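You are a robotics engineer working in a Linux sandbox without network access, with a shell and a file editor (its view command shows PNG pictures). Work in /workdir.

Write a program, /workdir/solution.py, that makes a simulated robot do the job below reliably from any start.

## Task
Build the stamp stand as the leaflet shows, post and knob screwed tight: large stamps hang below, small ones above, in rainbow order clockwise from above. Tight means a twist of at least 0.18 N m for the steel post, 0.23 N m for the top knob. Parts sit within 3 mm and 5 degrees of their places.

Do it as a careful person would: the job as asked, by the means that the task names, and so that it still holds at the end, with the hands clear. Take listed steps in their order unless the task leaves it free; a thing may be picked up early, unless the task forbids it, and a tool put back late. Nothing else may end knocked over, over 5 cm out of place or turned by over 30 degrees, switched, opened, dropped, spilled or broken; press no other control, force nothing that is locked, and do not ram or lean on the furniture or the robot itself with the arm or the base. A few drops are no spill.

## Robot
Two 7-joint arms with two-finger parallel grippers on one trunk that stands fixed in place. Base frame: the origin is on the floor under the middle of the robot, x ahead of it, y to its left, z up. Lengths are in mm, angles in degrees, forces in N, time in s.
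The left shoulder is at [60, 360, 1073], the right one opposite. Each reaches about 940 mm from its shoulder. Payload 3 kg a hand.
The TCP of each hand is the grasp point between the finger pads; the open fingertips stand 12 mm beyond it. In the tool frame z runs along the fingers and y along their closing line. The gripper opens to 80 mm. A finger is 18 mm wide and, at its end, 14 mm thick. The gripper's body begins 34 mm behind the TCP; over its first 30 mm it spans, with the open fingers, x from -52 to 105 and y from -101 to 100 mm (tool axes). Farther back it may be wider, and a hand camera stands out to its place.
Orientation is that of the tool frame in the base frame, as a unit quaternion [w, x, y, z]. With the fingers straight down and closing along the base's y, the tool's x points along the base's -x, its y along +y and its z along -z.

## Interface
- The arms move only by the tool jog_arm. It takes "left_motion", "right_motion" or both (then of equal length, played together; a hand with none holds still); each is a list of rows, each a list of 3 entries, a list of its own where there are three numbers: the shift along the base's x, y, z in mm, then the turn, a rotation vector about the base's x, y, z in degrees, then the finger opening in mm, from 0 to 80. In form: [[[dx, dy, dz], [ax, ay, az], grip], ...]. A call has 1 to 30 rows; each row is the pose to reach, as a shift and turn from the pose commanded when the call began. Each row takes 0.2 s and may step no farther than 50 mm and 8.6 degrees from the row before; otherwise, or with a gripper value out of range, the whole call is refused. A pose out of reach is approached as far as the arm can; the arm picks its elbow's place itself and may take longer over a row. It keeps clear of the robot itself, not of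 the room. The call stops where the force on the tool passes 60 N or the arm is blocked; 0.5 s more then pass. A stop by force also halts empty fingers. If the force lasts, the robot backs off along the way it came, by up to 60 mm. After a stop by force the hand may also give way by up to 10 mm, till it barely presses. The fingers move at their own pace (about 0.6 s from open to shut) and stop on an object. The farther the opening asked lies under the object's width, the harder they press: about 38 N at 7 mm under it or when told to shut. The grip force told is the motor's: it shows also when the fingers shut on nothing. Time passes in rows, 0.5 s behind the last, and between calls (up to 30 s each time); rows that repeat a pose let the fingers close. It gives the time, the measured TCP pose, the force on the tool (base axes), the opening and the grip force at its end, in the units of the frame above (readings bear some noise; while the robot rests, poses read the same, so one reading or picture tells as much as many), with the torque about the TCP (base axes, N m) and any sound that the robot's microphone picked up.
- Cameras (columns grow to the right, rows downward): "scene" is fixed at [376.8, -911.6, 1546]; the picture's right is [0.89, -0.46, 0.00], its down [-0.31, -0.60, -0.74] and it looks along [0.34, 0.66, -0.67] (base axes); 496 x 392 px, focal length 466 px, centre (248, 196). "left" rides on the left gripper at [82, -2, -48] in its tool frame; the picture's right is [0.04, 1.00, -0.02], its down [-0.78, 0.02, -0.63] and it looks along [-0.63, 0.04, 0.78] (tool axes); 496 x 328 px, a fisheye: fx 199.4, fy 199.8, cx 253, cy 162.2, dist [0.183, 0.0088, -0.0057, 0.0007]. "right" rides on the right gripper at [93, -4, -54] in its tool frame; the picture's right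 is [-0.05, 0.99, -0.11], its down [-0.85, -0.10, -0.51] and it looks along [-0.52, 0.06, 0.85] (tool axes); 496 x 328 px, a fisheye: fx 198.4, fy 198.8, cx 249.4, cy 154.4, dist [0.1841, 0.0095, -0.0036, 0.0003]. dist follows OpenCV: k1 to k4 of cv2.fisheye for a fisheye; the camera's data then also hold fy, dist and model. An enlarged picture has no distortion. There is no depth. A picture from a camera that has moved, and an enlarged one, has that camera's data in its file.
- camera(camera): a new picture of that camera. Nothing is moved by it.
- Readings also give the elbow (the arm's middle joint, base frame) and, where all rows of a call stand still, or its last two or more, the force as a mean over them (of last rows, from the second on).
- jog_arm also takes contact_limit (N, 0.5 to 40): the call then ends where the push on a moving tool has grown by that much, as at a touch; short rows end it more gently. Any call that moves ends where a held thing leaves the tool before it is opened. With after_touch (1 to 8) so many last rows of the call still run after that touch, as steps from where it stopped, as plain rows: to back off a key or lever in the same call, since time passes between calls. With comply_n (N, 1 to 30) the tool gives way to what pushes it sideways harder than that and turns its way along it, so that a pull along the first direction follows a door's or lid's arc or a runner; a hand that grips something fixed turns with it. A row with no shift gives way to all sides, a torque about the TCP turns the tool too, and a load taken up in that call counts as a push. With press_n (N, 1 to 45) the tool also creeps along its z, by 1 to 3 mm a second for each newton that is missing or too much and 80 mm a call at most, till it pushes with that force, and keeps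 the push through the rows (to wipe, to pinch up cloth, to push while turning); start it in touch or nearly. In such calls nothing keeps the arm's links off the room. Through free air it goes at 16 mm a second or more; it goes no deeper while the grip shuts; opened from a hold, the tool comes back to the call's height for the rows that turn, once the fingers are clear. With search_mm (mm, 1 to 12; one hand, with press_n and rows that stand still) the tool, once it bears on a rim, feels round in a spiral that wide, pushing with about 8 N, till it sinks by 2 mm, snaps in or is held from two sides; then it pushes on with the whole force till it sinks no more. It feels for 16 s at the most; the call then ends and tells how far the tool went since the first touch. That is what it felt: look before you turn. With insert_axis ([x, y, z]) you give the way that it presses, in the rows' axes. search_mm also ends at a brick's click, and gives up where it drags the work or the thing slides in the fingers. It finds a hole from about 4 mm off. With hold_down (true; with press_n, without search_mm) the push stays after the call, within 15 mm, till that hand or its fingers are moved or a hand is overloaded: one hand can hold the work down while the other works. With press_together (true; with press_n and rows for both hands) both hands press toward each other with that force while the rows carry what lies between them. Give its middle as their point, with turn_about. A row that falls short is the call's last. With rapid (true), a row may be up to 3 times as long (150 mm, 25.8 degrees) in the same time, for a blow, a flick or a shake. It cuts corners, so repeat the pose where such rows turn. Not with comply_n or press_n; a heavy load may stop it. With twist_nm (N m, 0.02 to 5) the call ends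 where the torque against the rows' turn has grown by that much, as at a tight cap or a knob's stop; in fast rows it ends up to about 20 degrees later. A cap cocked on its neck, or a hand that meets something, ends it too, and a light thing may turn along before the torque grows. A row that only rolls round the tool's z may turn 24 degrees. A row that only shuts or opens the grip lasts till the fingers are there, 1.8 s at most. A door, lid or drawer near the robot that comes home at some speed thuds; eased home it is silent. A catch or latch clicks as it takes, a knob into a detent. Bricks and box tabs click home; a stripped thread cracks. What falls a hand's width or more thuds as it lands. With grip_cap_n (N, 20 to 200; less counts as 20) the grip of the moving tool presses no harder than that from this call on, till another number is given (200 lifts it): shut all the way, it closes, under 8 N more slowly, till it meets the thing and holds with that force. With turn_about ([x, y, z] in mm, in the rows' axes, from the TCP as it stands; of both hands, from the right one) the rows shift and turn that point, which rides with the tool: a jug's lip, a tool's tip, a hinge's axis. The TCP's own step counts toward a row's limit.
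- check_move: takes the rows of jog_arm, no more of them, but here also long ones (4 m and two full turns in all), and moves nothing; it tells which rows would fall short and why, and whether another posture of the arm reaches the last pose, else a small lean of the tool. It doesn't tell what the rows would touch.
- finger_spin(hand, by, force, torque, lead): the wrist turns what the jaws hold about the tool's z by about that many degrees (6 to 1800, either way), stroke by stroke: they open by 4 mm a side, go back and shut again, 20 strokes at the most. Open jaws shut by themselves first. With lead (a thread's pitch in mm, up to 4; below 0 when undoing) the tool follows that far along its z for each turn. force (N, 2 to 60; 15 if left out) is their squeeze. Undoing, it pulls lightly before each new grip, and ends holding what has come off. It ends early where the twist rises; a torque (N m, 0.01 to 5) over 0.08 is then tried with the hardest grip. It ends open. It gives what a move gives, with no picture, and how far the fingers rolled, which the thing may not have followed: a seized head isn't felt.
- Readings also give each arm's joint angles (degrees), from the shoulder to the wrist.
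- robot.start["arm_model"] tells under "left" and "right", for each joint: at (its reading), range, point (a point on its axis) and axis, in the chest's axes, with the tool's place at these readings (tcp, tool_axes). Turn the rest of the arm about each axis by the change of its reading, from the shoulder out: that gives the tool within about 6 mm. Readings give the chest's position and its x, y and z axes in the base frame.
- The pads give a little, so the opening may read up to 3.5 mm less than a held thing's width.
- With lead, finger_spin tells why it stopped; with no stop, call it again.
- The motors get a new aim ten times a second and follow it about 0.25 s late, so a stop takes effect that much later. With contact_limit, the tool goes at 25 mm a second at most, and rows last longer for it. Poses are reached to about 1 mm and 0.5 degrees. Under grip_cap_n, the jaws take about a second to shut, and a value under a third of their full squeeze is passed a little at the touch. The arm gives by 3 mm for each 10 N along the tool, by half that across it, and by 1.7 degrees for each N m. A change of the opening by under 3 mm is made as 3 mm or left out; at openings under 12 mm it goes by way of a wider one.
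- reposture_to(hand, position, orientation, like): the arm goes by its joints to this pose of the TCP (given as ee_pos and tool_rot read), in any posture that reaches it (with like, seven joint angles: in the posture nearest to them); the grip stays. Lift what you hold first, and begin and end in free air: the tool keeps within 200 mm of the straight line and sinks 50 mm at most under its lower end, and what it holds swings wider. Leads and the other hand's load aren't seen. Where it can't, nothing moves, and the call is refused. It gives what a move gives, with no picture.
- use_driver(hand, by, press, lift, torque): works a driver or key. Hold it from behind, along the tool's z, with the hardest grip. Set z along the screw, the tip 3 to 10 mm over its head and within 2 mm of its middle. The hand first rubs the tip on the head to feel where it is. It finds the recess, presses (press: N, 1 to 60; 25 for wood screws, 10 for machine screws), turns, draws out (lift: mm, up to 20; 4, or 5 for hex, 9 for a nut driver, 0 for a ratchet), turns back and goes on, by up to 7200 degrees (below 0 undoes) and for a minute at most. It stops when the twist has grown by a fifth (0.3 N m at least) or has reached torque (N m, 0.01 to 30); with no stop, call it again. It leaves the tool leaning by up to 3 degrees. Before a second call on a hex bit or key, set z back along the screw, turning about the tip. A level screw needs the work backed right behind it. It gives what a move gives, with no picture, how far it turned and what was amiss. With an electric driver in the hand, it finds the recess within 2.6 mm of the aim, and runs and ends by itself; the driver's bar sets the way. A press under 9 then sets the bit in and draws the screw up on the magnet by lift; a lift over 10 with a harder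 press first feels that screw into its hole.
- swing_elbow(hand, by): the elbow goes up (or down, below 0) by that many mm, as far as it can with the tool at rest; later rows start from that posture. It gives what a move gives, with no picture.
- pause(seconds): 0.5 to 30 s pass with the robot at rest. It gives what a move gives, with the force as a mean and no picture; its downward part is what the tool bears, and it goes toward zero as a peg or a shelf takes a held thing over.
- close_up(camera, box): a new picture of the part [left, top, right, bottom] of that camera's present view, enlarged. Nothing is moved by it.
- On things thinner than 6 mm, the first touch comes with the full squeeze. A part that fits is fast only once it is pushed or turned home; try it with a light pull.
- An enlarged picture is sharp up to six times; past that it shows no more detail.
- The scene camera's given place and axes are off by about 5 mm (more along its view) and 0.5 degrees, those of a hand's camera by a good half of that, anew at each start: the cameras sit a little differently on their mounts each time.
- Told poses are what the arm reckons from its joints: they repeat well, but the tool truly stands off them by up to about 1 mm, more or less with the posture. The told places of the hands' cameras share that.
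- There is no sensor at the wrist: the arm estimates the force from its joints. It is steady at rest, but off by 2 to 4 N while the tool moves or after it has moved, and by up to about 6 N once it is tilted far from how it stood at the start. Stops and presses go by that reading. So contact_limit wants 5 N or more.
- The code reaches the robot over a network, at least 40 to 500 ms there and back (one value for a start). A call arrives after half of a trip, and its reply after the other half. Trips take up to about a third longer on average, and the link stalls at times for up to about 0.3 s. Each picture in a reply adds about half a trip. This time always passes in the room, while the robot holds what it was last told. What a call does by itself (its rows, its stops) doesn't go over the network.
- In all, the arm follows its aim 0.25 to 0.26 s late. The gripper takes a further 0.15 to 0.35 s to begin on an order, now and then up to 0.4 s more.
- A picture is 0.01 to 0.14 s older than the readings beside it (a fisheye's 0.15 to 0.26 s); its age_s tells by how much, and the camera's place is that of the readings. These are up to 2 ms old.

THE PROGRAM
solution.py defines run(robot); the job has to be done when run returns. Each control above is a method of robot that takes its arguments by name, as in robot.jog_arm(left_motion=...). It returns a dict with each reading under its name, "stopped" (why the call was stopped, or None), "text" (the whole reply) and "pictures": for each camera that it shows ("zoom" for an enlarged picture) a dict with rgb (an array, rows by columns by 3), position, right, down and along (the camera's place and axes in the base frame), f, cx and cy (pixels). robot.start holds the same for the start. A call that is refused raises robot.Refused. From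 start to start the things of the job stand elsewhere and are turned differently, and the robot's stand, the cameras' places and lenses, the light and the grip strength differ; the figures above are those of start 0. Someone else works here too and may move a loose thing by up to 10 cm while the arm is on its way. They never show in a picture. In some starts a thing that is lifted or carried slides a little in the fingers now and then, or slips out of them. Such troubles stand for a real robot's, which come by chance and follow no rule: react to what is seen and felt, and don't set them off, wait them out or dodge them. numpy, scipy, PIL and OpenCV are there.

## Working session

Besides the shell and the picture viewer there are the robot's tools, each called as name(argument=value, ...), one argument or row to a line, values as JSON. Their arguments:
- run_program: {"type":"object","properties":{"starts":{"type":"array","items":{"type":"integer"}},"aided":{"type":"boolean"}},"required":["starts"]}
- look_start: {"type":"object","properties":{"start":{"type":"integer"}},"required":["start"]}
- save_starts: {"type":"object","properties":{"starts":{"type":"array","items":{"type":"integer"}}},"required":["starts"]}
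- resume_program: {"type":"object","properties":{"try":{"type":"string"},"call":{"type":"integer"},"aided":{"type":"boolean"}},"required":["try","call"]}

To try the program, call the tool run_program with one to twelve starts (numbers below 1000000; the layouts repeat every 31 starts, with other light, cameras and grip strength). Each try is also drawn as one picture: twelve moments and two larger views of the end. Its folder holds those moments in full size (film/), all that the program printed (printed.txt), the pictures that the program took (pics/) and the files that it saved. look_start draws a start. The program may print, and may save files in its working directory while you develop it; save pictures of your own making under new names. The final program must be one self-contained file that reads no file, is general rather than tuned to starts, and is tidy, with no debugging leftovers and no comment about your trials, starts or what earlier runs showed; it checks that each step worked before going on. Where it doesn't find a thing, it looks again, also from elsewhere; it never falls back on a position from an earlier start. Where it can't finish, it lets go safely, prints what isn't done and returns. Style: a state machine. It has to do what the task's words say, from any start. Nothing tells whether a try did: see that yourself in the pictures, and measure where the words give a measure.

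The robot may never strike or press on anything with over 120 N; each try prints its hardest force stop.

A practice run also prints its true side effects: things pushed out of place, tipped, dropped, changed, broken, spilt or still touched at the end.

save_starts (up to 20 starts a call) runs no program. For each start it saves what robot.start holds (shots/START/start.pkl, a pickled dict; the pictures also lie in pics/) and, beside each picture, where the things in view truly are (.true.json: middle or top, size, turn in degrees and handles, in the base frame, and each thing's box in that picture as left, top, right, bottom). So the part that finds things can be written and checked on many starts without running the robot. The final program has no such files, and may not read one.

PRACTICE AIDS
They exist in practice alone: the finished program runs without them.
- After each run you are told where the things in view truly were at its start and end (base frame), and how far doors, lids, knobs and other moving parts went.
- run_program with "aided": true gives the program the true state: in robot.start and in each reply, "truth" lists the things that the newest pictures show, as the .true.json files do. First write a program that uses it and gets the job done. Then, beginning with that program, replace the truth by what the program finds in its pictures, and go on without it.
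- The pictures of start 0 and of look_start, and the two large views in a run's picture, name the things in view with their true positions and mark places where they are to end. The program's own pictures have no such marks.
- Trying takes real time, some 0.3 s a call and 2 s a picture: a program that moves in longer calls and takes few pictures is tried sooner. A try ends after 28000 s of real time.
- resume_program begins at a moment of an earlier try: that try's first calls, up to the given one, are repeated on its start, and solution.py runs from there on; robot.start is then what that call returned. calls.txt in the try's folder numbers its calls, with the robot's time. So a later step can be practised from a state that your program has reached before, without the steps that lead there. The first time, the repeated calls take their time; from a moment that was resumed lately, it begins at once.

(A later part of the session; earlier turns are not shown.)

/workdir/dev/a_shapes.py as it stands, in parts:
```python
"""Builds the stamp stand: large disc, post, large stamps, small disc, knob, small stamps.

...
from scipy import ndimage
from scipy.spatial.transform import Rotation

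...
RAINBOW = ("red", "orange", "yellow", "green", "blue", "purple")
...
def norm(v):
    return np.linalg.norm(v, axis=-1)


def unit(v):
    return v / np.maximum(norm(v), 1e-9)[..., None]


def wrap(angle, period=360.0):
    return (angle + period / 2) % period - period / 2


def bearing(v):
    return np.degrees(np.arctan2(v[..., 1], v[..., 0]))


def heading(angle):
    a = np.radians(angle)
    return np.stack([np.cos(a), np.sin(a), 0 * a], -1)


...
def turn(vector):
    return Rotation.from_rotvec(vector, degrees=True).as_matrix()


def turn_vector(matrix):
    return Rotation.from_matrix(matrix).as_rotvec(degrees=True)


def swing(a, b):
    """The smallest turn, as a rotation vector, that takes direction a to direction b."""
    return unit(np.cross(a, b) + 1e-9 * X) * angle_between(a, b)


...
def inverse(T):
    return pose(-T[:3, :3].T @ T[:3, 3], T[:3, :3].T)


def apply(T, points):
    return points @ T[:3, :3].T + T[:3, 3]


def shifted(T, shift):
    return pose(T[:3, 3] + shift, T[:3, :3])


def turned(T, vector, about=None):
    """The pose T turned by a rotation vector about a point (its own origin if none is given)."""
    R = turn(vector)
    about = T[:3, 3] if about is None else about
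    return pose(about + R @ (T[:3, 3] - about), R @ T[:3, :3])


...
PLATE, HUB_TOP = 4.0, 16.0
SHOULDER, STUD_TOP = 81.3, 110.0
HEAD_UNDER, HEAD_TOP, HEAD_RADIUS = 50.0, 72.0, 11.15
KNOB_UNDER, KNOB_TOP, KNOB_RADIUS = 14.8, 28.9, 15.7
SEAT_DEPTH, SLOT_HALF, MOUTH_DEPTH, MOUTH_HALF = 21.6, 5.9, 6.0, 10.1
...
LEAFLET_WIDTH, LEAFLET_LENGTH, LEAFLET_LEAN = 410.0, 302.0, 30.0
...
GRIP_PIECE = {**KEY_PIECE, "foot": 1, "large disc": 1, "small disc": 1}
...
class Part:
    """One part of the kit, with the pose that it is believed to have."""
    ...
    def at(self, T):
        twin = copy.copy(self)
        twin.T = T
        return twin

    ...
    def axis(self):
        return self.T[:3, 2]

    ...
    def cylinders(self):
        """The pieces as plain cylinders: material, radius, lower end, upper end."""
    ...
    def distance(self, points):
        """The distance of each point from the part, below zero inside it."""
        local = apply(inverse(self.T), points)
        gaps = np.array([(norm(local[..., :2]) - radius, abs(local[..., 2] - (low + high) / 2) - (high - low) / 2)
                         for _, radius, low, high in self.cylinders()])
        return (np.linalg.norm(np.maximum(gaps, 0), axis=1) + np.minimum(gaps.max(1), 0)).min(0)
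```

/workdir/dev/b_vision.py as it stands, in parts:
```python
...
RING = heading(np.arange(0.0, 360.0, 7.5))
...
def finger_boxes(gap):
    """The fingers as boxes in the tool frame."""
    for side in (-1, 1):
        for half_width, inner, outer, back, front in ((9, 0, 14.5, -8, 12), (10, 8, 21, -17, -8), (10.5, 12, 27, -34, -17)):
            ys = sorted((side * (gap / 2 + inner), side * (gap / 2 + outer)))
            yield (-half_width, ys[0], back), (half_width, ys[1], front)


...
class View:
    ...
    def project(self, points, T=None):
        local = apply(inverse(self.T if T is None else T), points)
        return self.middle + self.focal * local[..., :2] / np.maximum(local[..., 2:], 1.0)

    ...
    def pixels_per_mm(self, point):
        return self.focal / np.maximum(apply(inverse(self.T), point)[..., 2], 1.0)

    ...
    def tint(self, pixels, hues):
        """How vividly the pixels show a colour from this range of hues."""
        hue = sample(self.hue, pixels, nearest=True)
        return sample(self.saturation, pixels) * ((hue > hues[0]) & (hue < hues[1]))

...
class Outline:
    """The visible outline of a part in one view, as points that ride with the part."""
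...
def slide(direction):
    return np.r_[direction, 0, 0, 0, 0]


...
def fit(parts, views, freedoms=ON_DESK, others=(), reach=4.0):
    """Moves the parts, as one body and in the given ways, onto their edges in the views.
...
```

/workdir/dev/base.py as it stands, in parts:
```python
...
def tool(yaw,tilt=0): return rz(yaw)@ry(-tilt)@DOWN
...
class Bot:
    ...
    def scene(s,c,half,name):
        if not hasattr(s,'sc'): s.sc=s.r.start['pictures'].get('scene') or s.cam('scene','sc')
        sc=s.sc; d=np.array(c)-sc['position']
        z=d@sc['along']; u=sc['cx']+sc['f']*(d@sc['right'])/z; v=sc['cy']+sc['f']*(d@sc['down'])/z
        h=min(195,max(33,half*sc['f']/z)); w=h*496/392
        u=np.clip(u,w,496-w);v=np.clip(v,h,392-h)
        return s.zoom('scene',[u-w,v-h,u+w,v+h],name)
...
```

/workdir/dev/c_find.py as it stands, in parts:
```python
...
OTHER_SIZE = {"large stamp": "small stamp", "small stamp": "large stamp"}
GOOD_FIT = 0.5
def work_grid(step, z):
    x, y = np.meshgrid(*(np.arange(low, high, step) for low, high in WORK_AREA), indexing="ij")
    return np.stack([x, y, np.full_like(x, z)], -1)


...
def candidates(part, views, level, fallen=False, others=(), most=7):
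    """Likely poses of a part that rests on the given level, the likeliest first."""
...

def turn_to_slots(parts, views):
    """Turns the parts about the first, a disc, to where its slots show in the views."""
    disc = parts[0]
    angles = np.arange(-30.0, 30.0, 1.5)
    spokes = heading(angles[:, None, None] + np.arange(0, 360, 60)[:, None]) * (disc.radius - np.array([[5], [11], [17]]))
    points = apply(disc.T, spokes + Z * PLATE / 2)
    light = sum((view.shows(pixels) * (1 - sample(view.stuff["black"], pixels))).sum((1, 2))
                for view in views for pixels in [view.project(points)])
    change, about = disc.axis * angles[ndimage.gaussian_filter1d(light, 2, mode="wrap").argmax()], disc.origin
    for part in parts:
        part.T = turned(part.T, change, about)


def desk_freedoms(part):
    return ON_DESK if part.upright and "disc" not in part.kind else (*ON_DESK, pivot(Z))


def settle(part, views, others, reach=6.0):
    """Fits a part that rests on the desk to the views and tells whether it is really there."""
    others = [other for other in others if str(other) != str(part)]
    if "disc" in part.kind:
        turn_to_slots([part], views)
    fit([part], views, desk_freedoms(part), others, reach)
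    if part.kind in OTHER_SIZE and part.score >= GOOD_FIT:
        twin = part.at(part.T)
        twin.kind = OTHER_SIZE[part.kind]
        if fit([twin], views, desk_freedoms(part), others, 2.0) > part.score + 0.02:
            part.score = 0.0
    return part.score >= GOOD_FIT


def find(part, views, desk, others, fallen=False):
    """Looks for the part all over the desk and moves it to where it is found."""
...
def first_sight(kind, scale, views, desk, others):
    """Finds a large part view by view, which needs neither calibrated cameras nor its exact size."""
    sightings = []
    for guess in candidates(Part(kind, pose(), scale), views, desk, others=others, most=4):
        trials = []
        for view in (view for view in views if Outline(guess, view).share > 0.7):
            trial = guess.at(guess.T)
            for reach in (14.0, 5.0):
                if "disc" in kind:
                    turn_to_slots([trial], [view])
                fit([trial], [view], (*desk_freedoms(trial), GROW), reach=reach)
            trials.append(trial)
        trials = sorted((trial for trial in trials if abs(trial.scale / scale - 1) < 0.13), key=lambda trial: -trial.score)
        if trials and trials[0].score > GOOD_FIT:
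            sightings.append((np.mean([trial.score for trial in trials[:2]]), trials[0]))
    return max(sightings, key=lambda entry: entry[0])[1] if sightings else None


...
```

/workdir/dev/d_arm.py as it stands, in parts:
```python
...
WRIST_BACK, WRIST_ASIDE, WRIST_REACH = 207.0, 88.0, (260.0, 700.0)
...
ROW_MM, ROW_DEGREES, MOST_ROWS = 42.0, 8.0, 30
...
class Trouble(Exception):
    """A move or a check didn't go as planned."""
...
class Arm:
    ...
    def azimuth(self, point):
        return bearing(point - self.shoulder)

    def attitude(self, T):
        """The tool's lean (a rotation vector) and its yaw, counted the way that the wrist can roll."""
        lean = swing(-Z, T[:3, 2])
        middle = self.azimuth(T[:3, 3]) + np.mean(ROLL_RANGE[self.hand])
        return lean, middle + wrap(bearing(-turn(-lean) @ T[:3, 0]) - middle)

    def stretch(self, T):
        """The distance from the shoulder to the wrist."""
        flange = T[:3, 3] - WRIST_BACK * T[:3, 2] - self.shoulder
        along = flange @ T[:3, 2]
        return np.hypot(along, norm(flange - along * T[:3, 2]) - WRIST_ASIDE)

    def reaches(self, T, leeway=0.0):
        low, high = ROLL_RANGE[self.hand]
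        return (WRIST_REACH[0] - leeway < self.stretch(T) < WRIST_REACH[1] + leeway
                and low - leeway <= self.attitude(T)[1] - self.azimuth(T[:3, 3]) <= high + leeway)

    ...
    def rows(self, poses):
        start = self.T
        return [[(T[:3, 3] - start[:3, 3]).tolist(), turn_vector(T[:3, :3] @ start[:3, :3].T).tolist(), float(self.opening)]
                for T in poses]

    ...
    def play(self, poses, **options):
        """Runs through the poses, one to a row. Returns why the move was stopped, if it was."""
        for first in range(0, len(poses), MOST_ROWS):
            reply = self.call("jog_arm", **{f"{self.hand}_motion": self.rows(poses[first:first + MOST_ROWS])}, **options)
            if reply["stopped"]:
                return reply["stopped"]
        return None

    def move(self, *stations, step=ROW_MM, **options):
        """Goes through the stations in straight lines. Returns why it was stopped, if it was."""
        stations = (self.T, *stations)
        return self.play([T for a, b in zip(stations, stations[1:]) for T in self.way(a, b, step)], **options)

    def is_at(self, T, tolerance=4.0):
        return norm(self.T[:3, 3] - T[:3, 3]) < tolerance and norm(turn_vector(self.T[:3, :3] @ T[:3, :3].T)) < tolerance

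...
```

```bash
cd /workdir/dev && cat > e_scene.py <<'E'


# ---------------------------------------------------------------- the scene

STEPS = ("large disc", "post", "large stamp", "small disc", "knob", "small stamp")
CARRIER = {
    "large disc": ("foot", SHOULDER), "post": ("large disc", HUB_TOP), "large stamp": ("large disc", PLATE - HEAD_UNDER),
    "small disc": ("post", SHOULDER), "knob": ("small disc", HUB_TOP), "small stamp": ("small disc", PLATE - HEAD_UNDER),
}
STUD_OF = {"large disc": "foot", "post": "foot", "small disc": "post", "knob": "post"}
MONITOR_BEHIND = 215.0


@functools.lru_cache(maxsize=None)
def surface_points(kind):
    points = []
    for _, radius, low, high in Part(kind, pose(), 1.0).cylinders():
        for z in np.linspace(low, high, int((high - low) / 16) + 2):
            for r in np.arange(radius, 3.0, -12.0) if z == high else [radius]:
                points.append(heading(np.linspace(0, 360, 6 + int(0.55 * r), endpoint=False)) * r + Z * z)
    return np.concatenate(points)


def sheet_points(corner, across, up, step):
    a, b = np.meshgrid(*(np.linspace(0, 1, int(norm(side) / step) + 2) for side in (across, up)))
    return corner + np.outer(a, across) + np.outer(b, up)


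def move_together(parts, motion):
    for part in parts:
        part.T = motion @ part.T


class Scene:
    """What is known of the desk: the stand so far, the loose parts and those yet to be found."""

    def __init__(self, desk, foot, discs, leaflet):
        self.desk, self.leaflet = desk, leaflet
        self.stand, self.loose = [foot], list(discs)
        self.missing = [Part(kind, foot.T, foot.scale, colour) for kind in OTHER_SIZE for colour in RAINBOW]
        self.missing += [Part(kind, foot.T, foot.scale) for kind in ("post", "knob")]
        self.stand_known = True
        self.area, self.block = None, None
        width, slope = (LEAFLET_WIDTH + 8) * Y, turn(Y * LEAFLET_LEAN) @ Z * LEAFLET_LENGTH
        self.fixed = apply(leaflet, np.concatenate([
            sheet_points(-width / 2 - 5 * X, width, slope, 12.0),
            sheet_points(-width / 2 + 5 * Z, width, X * slope[0], 25.0),
            sheet_points(MONITOR_BEHIND * X - 420 * Y, 760 * Y, 430 * Z, 22.0)]))

    @property
    def foot(self):
        return self.stand[0]

    @property
    def known(self):
        return self.stand + self.loose

    def mounted(self, kind):
        return next((part for part in self.stand if part.kind == kind), None)

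    def put(self, part, group=None):
        """Files the part under the stand, the loose or the missing parts; under none while it is held."""
        for parts in (self.stand, self.loose, self.missing):
            if part in parts and part.kind != "foot":
                parts.remove(part)
        if group is not None and part.kind != "foot":
            group.append(part)

    def set_measures(self, desk, scale):
        for part in self.known + self.missing:
            part.T, part.scale = pose([*part.origin[:2], desk], part.T[:3, :3]), scale
        self.desk = desk

    def mark_out(self):
        """Notes the area that the kit lies in, which is sure to be desk, and the post's block."""
        points = np.concatenate([part.origin + RING * part.radius for part in self.known])
        self.area = cv2.convexHull(np.float32(points[:, :2]))
        post = next((part for part in self.loose if part.kind == "post"), None)
        if post is not None:
            self.block = post.origin.copy()
            self.fixed = np.concatenate([self.fixed, post.origin + np.outer([0, 8, 16, 24], Z)])

    def obstacles(self, without=()):
        parts = [part for part in self.known if part not in without]
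        return np.concatenate([self.fixed] + [apply(part.T, surface_points(part.kind) * part.scale) for part in parts])

    def place_of(self, part):
        """The pose in which the part belongs on the stand. A stamp's x axis points out of its slot."""
        kind, height = CARRIER[part.kind]
        carrier = self.mounted(kind)
        if not part.colour:
            yaw = self.mounted("large disc").yaw if part.kind == "small disc" else 0.0
            return pose([*self.mounted(STUD_OF[part.kind]).origin[:2], carrier.point(height)[2]], turn(Z * yaw))
        yaw = carrier.yaw - 60 * RAINBOW.index(part.colour)
        return pose(carrier.point(height) + heading(yaw) * (carrier.radius - SEAT_DEPTH * part.scale), turn(Z * yaw))

    def free_spots(self, part, room):
        """Places on the desk with this much room all round."""
        spots = work_grid(12.0, self.desk).reshape(-1, 3)
        spots = spots[[cv2.pointPolygonTest(self.area, (x, y), True) > part.radius - 25 for x, y, _ in spots]]
        points = self.obstacles([part])
        gaps = cKDTree(points[points[:, 2] < self.desk + 130, :2]).query(spots[:, :2])[0]
        if self.block is not None:
            gaps = np.minimum(gaps, norm(spots - self.block) - 65)
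        return spots[gaps > room], gaps[gaps > room]

    def observe(self, view, held=()):
        """Brings the scene up to date with a view."""
        view.leaflet = self.leaflet
        if self.foot not in held:
            self.follow_stand(view, held)
        for part in list(self.loose):
            others = [*self.known, *held]
            if view.pixels_per_mm(part.centre) > 0.75 and Outline(part, view, others).share > 0.6:
                trial = part.at(part.T)
                part.score = fit([trial], [view], desk_freedoms(part), others, reach=4.0)
                if part.score >= GOOD_FIT:
                    part.T = trial.T
                elif part.score < 0.35:
                    self.put(part, self.missing)
        self.look_for_missing([view], held)

    def look_for_missing(self, views, held=()):
        for view in views:
            view.leaflet = self.leaflet
        for fallen in (False, True):
            for part in list(self.missing):
                if find(part, views, self.desk, [*self.known, *held], fallen):
                    self.put(part, self.loose)

    def follow_stand(self, view, held):
        """Measures the stand by its uppermost disc, and looks for it if it isn't where it was."""
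        lead = self.mounted("small disc") or self.mounted("large disc") or self.foot
        share = Outline(lead, view, [*self.known, *held]).share
        if self.stand_known and (share < 0.3 or view.pixels_per_mm(lead.centre) < 0.75):
            return
        freedoms = desk_freedoms(lead) + (slide(Z),) * int(share > 0.55)
        self.stand_known = self.fit_stand(lead, lead.T, view, freedoms, held)
        if not self.stand_known:
            guesses = candidates(lead, [view], lead.origin[2], others=self.loose, most=3)
            guesses += candidates(self.foot, [view], self.desk, others=self.loose, most=3)
            for origin in [lead.origin] + [np.r_[guess.origin[:2], lead.origin[2]] for guess in guesses]:
                if self.fit_stand(lead, self.likeliest_turn(lead, origin, view), view, desk_freedoms(lead), held, 12.0):
                    self.stand_known = True
                    break

    def fit_stand(self, lead, T, view, freedoms, held, reach=5.0):
        trials = [part.at(T @ inverse(lead.T) @ part.T) for part in self.stand]
        trial = trials[self.stand.index(lead)]
        if fit([trial], [view], freedoms, [*trials, *self.loose, *held], reach) < GOOD_FIT:
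            return False
        move_together(self.stand, trial.T @ inverse(lead.T))
        return True

    def likeliest_turn(self, lead, origin, view):
        """The pose of the stand's leading part at this place, turned by its slots and the stamps' colours."""
        trial = lead.at(pose(origin, lead.T[:3, :3]))
        if "disc" in lead.kind:
            turn_to_slots(trial, [view])

        def colours_seen(T):
            heads = [(part.hues, apply(T @ inverse(lead.T), part.point(HEAD_TOP - 5) + RING * 7)) for part in self.stand if part.colour]
            return sum(view.tint(view.project(head), hues).sum() for hues, head in heads)

        return max((turned(trial.T, Z * 60 * k) for k in range(6)), key=colours_seen)
E
cat > f_plan.py <<'E'


# ---------------------------------------------------------------- planning

HAND_BOXES = (
    ((-22, -103, -60), (22, 103, -33)),
    ((-33, -103, -106), (33, 103, -55)),
    ((-54, -19, -84), (-28, 19, -43)),
    ((25, -20, -104), (80, 20, -66)),
    ((-50, -92, -160), (50, 92, -104)),
    ((-62, -62, -270), (62, 62, -160)),
)
GRASP_TILTS = {"stamp": (0, 8, 15, 22, 30, -15, -25, -35, -45), "disc": (0, 10, -12, -22, -32), "other": (0, 15, -15, -30, -42)}
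LYING_TILTS = (-48, -43, 0)
HOVER, LIFT, SLOT_LIFT, SPARE_OPENING = 60.0, 40.0, 12.0, 13.0
LEAST_ROOM, AMPLE_ROOM, TRAVEL_ROOM = 2.5, 12.0, 16.0

Grasp = collections.namedtuple("Grasp", "cost part arm tilt T")


def fingertip_depth(tilt):
    return 12 * np.cos(np.radians(tilt)) + 9 * abs(np.sin(np.radians(tilt)))


def grasp_height(part, tilt):
    """How far above its lower end an upright part is gripped."""
    if part.colour:
        return HEAD_UNDER * part.scale + 2.5 + fingertip_depth(tilt)
    if "disc" in part.kind:
        return PLATE * part.scale + 1.8 + fingertip_depth(tilt)
    return KNOB_UNDER * part.scale + 8 if part.kind == "knob" else STUD_TOP * part.scale - 30


def hover_over(T):
    return shifted(T, -HOVER * T[:3, 2])


class Planner:
    """Chooses grasps and ways that the arms can reach and that keep them clear of everything."""

    def __init__(self, scene, arms):
        self.scene, self.arms = scene, arms
        self.banned = []

    def room(self, arm, T, points, opening, held=None):
        """The least distance from the arm, and from what it holds (in the tool frame), to the points."""
        camera = arm.mount[:3, 3] - 11 * arm.mount[:3, 2]
        boxes = np.array([*HAND_BOXES, (camera - 19, camera + 19), *finger_boxes(opening)], float)
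        middles, halves = boxes.mean(1), (boxes[:, 1] - boxes[:, 0]) / 2
        lowest = T[2, 3] + middles @ T[2, :3] - halves @ abs(T[2, :3])
        room = min(30.0, lowest[:len(HAND_BOXES) + 1].min() - self.scene.desk)
        local = (points - T[:3, 3]) @ T[:3, :3]
        local = local[(abs(local[:, 0]) < 150) & (abs(local[:, 1]) < 130)]
        near = local[local[:, 2] < 40]
        if len(near):
            room = min(room, norm(np.maximum(abs(near[:, None] - middles) - halves, 0)).min())
        if held is not None and len(local):
            room = min(room, held.distance(local).min())
        flange = T[:3, 3] - WRIST_BACK * T[:3, 2]
        tall = points[points[:, 2] > flange[2] - 95] - flange
        if len(tall):
            forearm = unit(arm.shoulder - flange)
            room = min(room, norm(tall - np.outer(np.clip(tall @ forearm, 0, 400), forearm)).min() - 62)
        return room

    def cost(self, arm, poses, points, opening, held=None):
        """How awkward a run through the poses is; infinite if it can't be done. `held` counts at the first."""
        last = poses[-1]
        if not all(arm.reaches(T) for T in (poses[0], last)) or any(
                arm is other and norm(T[:3, 3] - last[:3, 3]) < 15 and norm(turn_vector(T[:3, :3].T @ last[:3, :3])) < 16
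                for other, T in self.banned):
            return np.inf
        room = np.inf
        for T in poses[::-1]:
            room = min(room, self.room(arm, T, points, opening, held if T is poses[0] else None))
            if room < LEAST_ROOM:
                return np.inf
        lean, yaw = arm.attitude(last)
        return (max(0.0, AMPLE_ROOM - room) + 0.06 * max(0.0, arm.stretch(last) - 630) + 0.05 * norm(lean)
                + 0.02 * abs(yaw - arm.azimuth(last[:3, 3])))

    def grasps(self, part, tilts=None, yaws=range(0, 360, 12)):
        """The best grasp of the part for each arm and each tilt of the tool."""
        points = self.scene.obstacles([part] + [self.scene.mounted(CARRIER[part.kind][0])] if part in self.scene.stand[1:] else [part])
        points = points[norm((points - part.origin)[:, :2]) < 420]
        if not part.upright and abs(part.axis[2]) < 0.7:
            tilts, yaws = LYING_TILTS, [bearing(part.axis), bearing(-part.axis)]
        found = []
        for arm, tilt in itertools.product(self.arms, tilts or GRASP_TILTS.get(part.kind.split()[-1], GRASP_TILTS["other"])):
            if part.upright:
                point = part.origin + part.axis * grasp_height(part, tilt)
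            else:
                point = part.origin + part.axis * np.mean(part.cylinders()[GRIP_PIECE[part.kind]][2:])
                point[2] = max(point[2], self.scene.desk + 2 + fingertip_depth(tilt))
            if arm.stretch(pose(point, tool_axes(arm.azimuth(point), abs(tilt)))) > WRIST_REACH[1]:
                continue
            options = []
            for T in (pose(point, tool_axes(yaw, tilt)) for yaw in yaws):
                if T[:3, 2] @ part.axis < 0.3 or part.axis[2] < -0.7:
                    way = [hover_over(T), shifted(T, -T[:3, 2] * HOVER / 3), shifted(T, Z * LIFT), T]
                    options.append(Grasp(self.cost(arm, way, points, part.grip_width + SPARE_OPENING), part, arm, tilt, T))
            found += sorted(options, key=lambda grasp: grasp.cost)[:1]
        return sorted((grasp for grasp in found if np.isfinite(grasp.cost)), key=lambda grasp: grasp.cost)

    def way_in(self, part, place, hold, spin, on_desk=False):
        """The tool's poses that bring a held part to a place, turned by `spin` about its own axis."""
        if on_desk:
            offsets = [LIFT * Z, 0 * Z]
        elif part.colour:
            out = place[:3, 0] * (SEAT_DEPTH * part.scale + part.radius + 9)
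            offsets = [out + SLOT_LIFT * Z, SLOT_LIFT * Z, 0 * Z]
        else:
            offsets = [(self.scene.mounted(STUD_OF[part.kind]).point(STUD_TOP)[2] + 18 - place[2, 3]) * Z, 0 * Z]
        return [shifted(turned(place, Z * spin), offset) @ inverse(hold) for offset in offsets]

    def placing(self, arm, part, hold, place, on_desk=False):
        """The cost and the spin of the best way to bring a held part to a place."""
        points = self.scene.obstacles([part] if on_desk else [part, self.scene.mounted(CARRIER[part.kind][0])])
        points = points[norm((points - place[:3, 3])[:, :2]) < 420]
        if not on_desk and not part.colour:
            points = points[norm((points - place[:3, 3])[:, :2]) > 20]
        options = []
        for spin in range(0, 360, 60 if part.kind == "small disc" and not on_desk else 12):
            way = self.way_in(part, place, hold, spin, on_desk)
            cost = self.cost(arm, way, points, part.grip_width + SPARE_OPENING, part.at(hold))
            if part.colour and not on_desk:
                cost += 0.02 * abs(wrap(bearing(way[-1][:3, 0]) - bearing(place[:3, 0])))
            options.append((cost, spin))
        return min(options)

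    def best_direct(self, grasps, place):
        """The cost and the grasp with which one hand best takes a part all the way to its place."""
        best = np.inf, None
        for grasp in grasps:
            if grasp.cost < best[0]:
                hold = inverse(grasp.T) @ grasp.part.T
                cost = grasp.cost + self.placing(grasp.arm, grasp.part, hold, place)[0]
                cost += 10 * (grasp.tilt != 0 and grasp.part.kind in ("post", "knob"))
                if cost < best[0]:
                    best = cost, grasp
        return best

    def resting_place(self, arm, part, hold):
        """A free place and spin to set a held part down at, upright if it can be, and handy for the stand."""
        foot = self.scene.foot
        builder = min(self.arms, key=lambda other: norm(foot.origin - other.shoulder))
        for lean in (0, 12, 90, 108):
            spots, gaps = self.scene.free_spots(part, part.height + 10 if lean >= 90 else part.radius + 12)
            far = norm((spots - builder.shoulder)[:, :2]) - (750 if part is foot else 690)
            rating = norm(spots - part.origin) + 6 * np.maximum(far, 0) + 4 * np.maximum(part.radius + 45 - gaps, 0)
            leaning = turn(unit(swing(hold[:3, 2], -Z)) @ hold[:3, :3] * -lean)
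            tried = []
            for spot in spots[np.argsort(rating)]:
                if len(tried) < 25 and all(norm(spot - other) > 30 for other in tried):
                    tried.append(spot)
                    place = pose(spot - Z * part.at(pose(rotation=leaning)).lowest, leaning)
                    cost, spin = self.placing(arm, part, hold, place, on_desk=True)
                    if cost < 16:
                        return place, spin
        raise Trouble(f"there is no place to set the {part} down")

    def route(self, arm, goal, held=None, without=()):
        """The stations of a clear way to the goal, as low over the desk as there is one."""
        points, start = self.scene.obstacles(without), arm.T
        ends = [(T, self.room(arm, T, points, arm.gap, held)) for T in (start, goal)]

        def clear(a, b):
            for T in arm.way(a, b, step=22.0, ramp=1):
                needed = min(TRAVEL_ROOM, *(room - 1 + 0.15 * max(0.0, norm(T[:3, 3] - end[:3, 3]) - 40
                                            + 2 * norm(turn_vector(T[:3, :3].T @ end[:3, :3]))) for end, room in ends))
                if not arm.reaches(T, 8.0) or self.room(arm, T, points, arm.gap, held) < needed:
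                    return False
            return True

        def raised(T, height, back):
            T = shifted(T, Z * (height - T[2, 3]))
            return shifted(T, -heading(arm.azimuth(T[:3, 3])) * max(back, 1.1 * (arm.stretch(T) - WRIST_REACH[1])))

        if clear(start, goal):
            return [goal]
        for rise, back in itertools.product(range(0, 330, 30), (0.0, 70.0)):
            height = max(start[2, 3], goal[2, 3]) + rise
            stations = [raised(start, height, back), raised(goal, height, back), goal]
            if clear(*stations[:2]) and clear(start, stations[0]) and clear(*stations[1:]):
                return stations
        return None
E
python3 - <<'E'
s=open('a_shapes.py').read()
s=s.replace("from scipy.spatial.transform","from scipy.spatial import cKDTree\nfrom scipy.spatial.transform")
open('a_shapes.py','w').write(s)
s=open('c_find.py').read()
s=s.replace('''def turn_to_slots(parts, views):
    """Turns the parts about the first, a disc, to where its slots show in the views."""
    disc = parts[0]
''','''def turn_to_slots(disc, views):
    """Turns a disc to where its slots show in the views."""
''')
s=s.replace('''    change, about = disc.axis * angles[ndimage.gaussian_filter1d(light, 2, mode="wrap").argmax()], disc.origin
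    for part in parts:
        part.T = turned(part.T, change, about)
''','''    disc.T = turned(disc.T, disc.axis * angles[ndimage.gaussian_filter1d(light, 2, mode="wrap").argmax()])
''')
s=s.replace("turn_to_slots([part], views)","turn_to_slots(part, views)").replace("turn_to_slots([trial], [view])","turn_to_slots(trial, [view])")
open('c_find.py','w').write(s)
s=open('d_arm.py').read()
s=s.replace('''    def move(self, *stations, step=ROW_MM, **options):
        """Goes through the stations in straight lines. Returns why it was stopped, if it was."""
        stations = (self.T, *stations)
        return self.play([T for a, b in zip(stations, stations[1:]) for T in self.way(a, b, step)], **options)
''','''    def through(self, stations, step=ROW_MM, ramp=2):
        stations = (self.T, *stations)
        return [T for a, b in zip(stations, stations[1:]) for T in self.way(a, b, step, ramp)]

    def can_go(self, *stations):
        """Whether the robot itself finds the way through the stations within reach."""
        poses = self.through(stations)
        poses = poses[::-int(np.ceil(len(poses) / MOST_ROWS))][::-1]
        return "every row is in reach" in self.robot.check_move(**{f"{self.hand}_motion": self.rows(poses)})["text"]

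    def move(self, *stations, step=ROW_MM):
        """Goes through the stations in straight lines, through free air."""
        stopped = self.play(self.through(stations, step))
        if stopped or not self.is_at(stations[-1]):
            raise Trouble(f"the {self.hand} arm didn't arrive ({stopped or 'out of reach'})")

    def creep(self, *stations, step=5.0, limit=10.0):
        """Goes slowly through the stations. Returns whether it was stopped by a touch on the way."""
        stopped = self.play(self.through(stations, step, ramp=1), contact_limit=limit)
        if stopped and "left the tool" in stopped:
            raise Trouble(f"the {self.hand} hand lost its hold")
        return bool(stopped)
''')
open('d_arm.py','w').write(s)
E
grep -h -i "stopped\|touch" ../runs/00[4-8]*/log.txt | cut -c1-420 | sort | uniq | awk 'NR%4==1' | head -8; cat e3.py
```

```text
    time: 12.8 | ee_pos: [610.6, -168.2, 843.7] | ft_force: [-0.5, 0.7, -0.8] | moment: [-0.08, -0.04, -0.14] | finger_gap: 28.8 | grasp_force: 48.0 | joint angles: [39.4, 55.3, 6.8, 67.1, -6.7, 58.0, 46.8] | stopped in row 8 (left hand): the force on the tool changed by as much as was asked; the commanded pose now lies on the row's line, as far along as the tool got STOP= stopped in row 8 (left hand): the force on t
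    time: 30.0 | ee_pos: [609.8, -168.0, 948.1] | ft_force: [-0.1, 0.4, -3.1] | moment: [-0.1, 0.05, -0.12] | finger_gap: 7.7 | grasp_force: 48.4 | joint angles: [39.0, 47.5, 7.7, 65.3, -6.2, 67.5, 46.6] | stopped in row 3 (left hand): the force on the tool changed by as much as was asked; the commanded pose now lies on the row's line, as far along as the tool got STOP= stopped in row 3 (left hand): the force on the 
F,LD,PO='stamp stand foot','large slotted disc','steel post'
import time
def run(robot):
    b=Bot(robot); h='left'
    def tr():
        b.cam('scene','x'); b.note([(b.T[n]['centre'],b.T[n]['yaw']) for n in (F,LD,PO)])
    def roll(a,g,dz=0,st=23,**kw):
        n=int(np.ceil(abs(a)/st)); z=b.cmd(h)[1][:,2]
        return b.jog(h,[(z*dz*(i+1)/n,z*a*(i+1)/n,g) for i in range(n)],**kw)
    b.grip(h,36)
    roll(-180,36)
    b.go(h,[610,-168,929],tool(50),step=6)
    for i in range(6):
        b.grip(h,0)
        b.by(h,[0,0,-6],step=3)
        r=roll(270,0,dz=0.94,st=12,twist_nm=0.4)
        tr()
        b.by(h,[0,0,6 if not r['stopped'] else 1],step=3)
        b.grip(h,36)
        if r['stopped']: break
        roll(-270,36)
    b.call('pause',seconds=1)
    roll(-40,36)
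    roll(10,36,st=5)
    b.grip(h,0)
    b.by(h,[0,0,-12],step=2); tr()
    for i in range(14):
        roll(6,0); tr()
```

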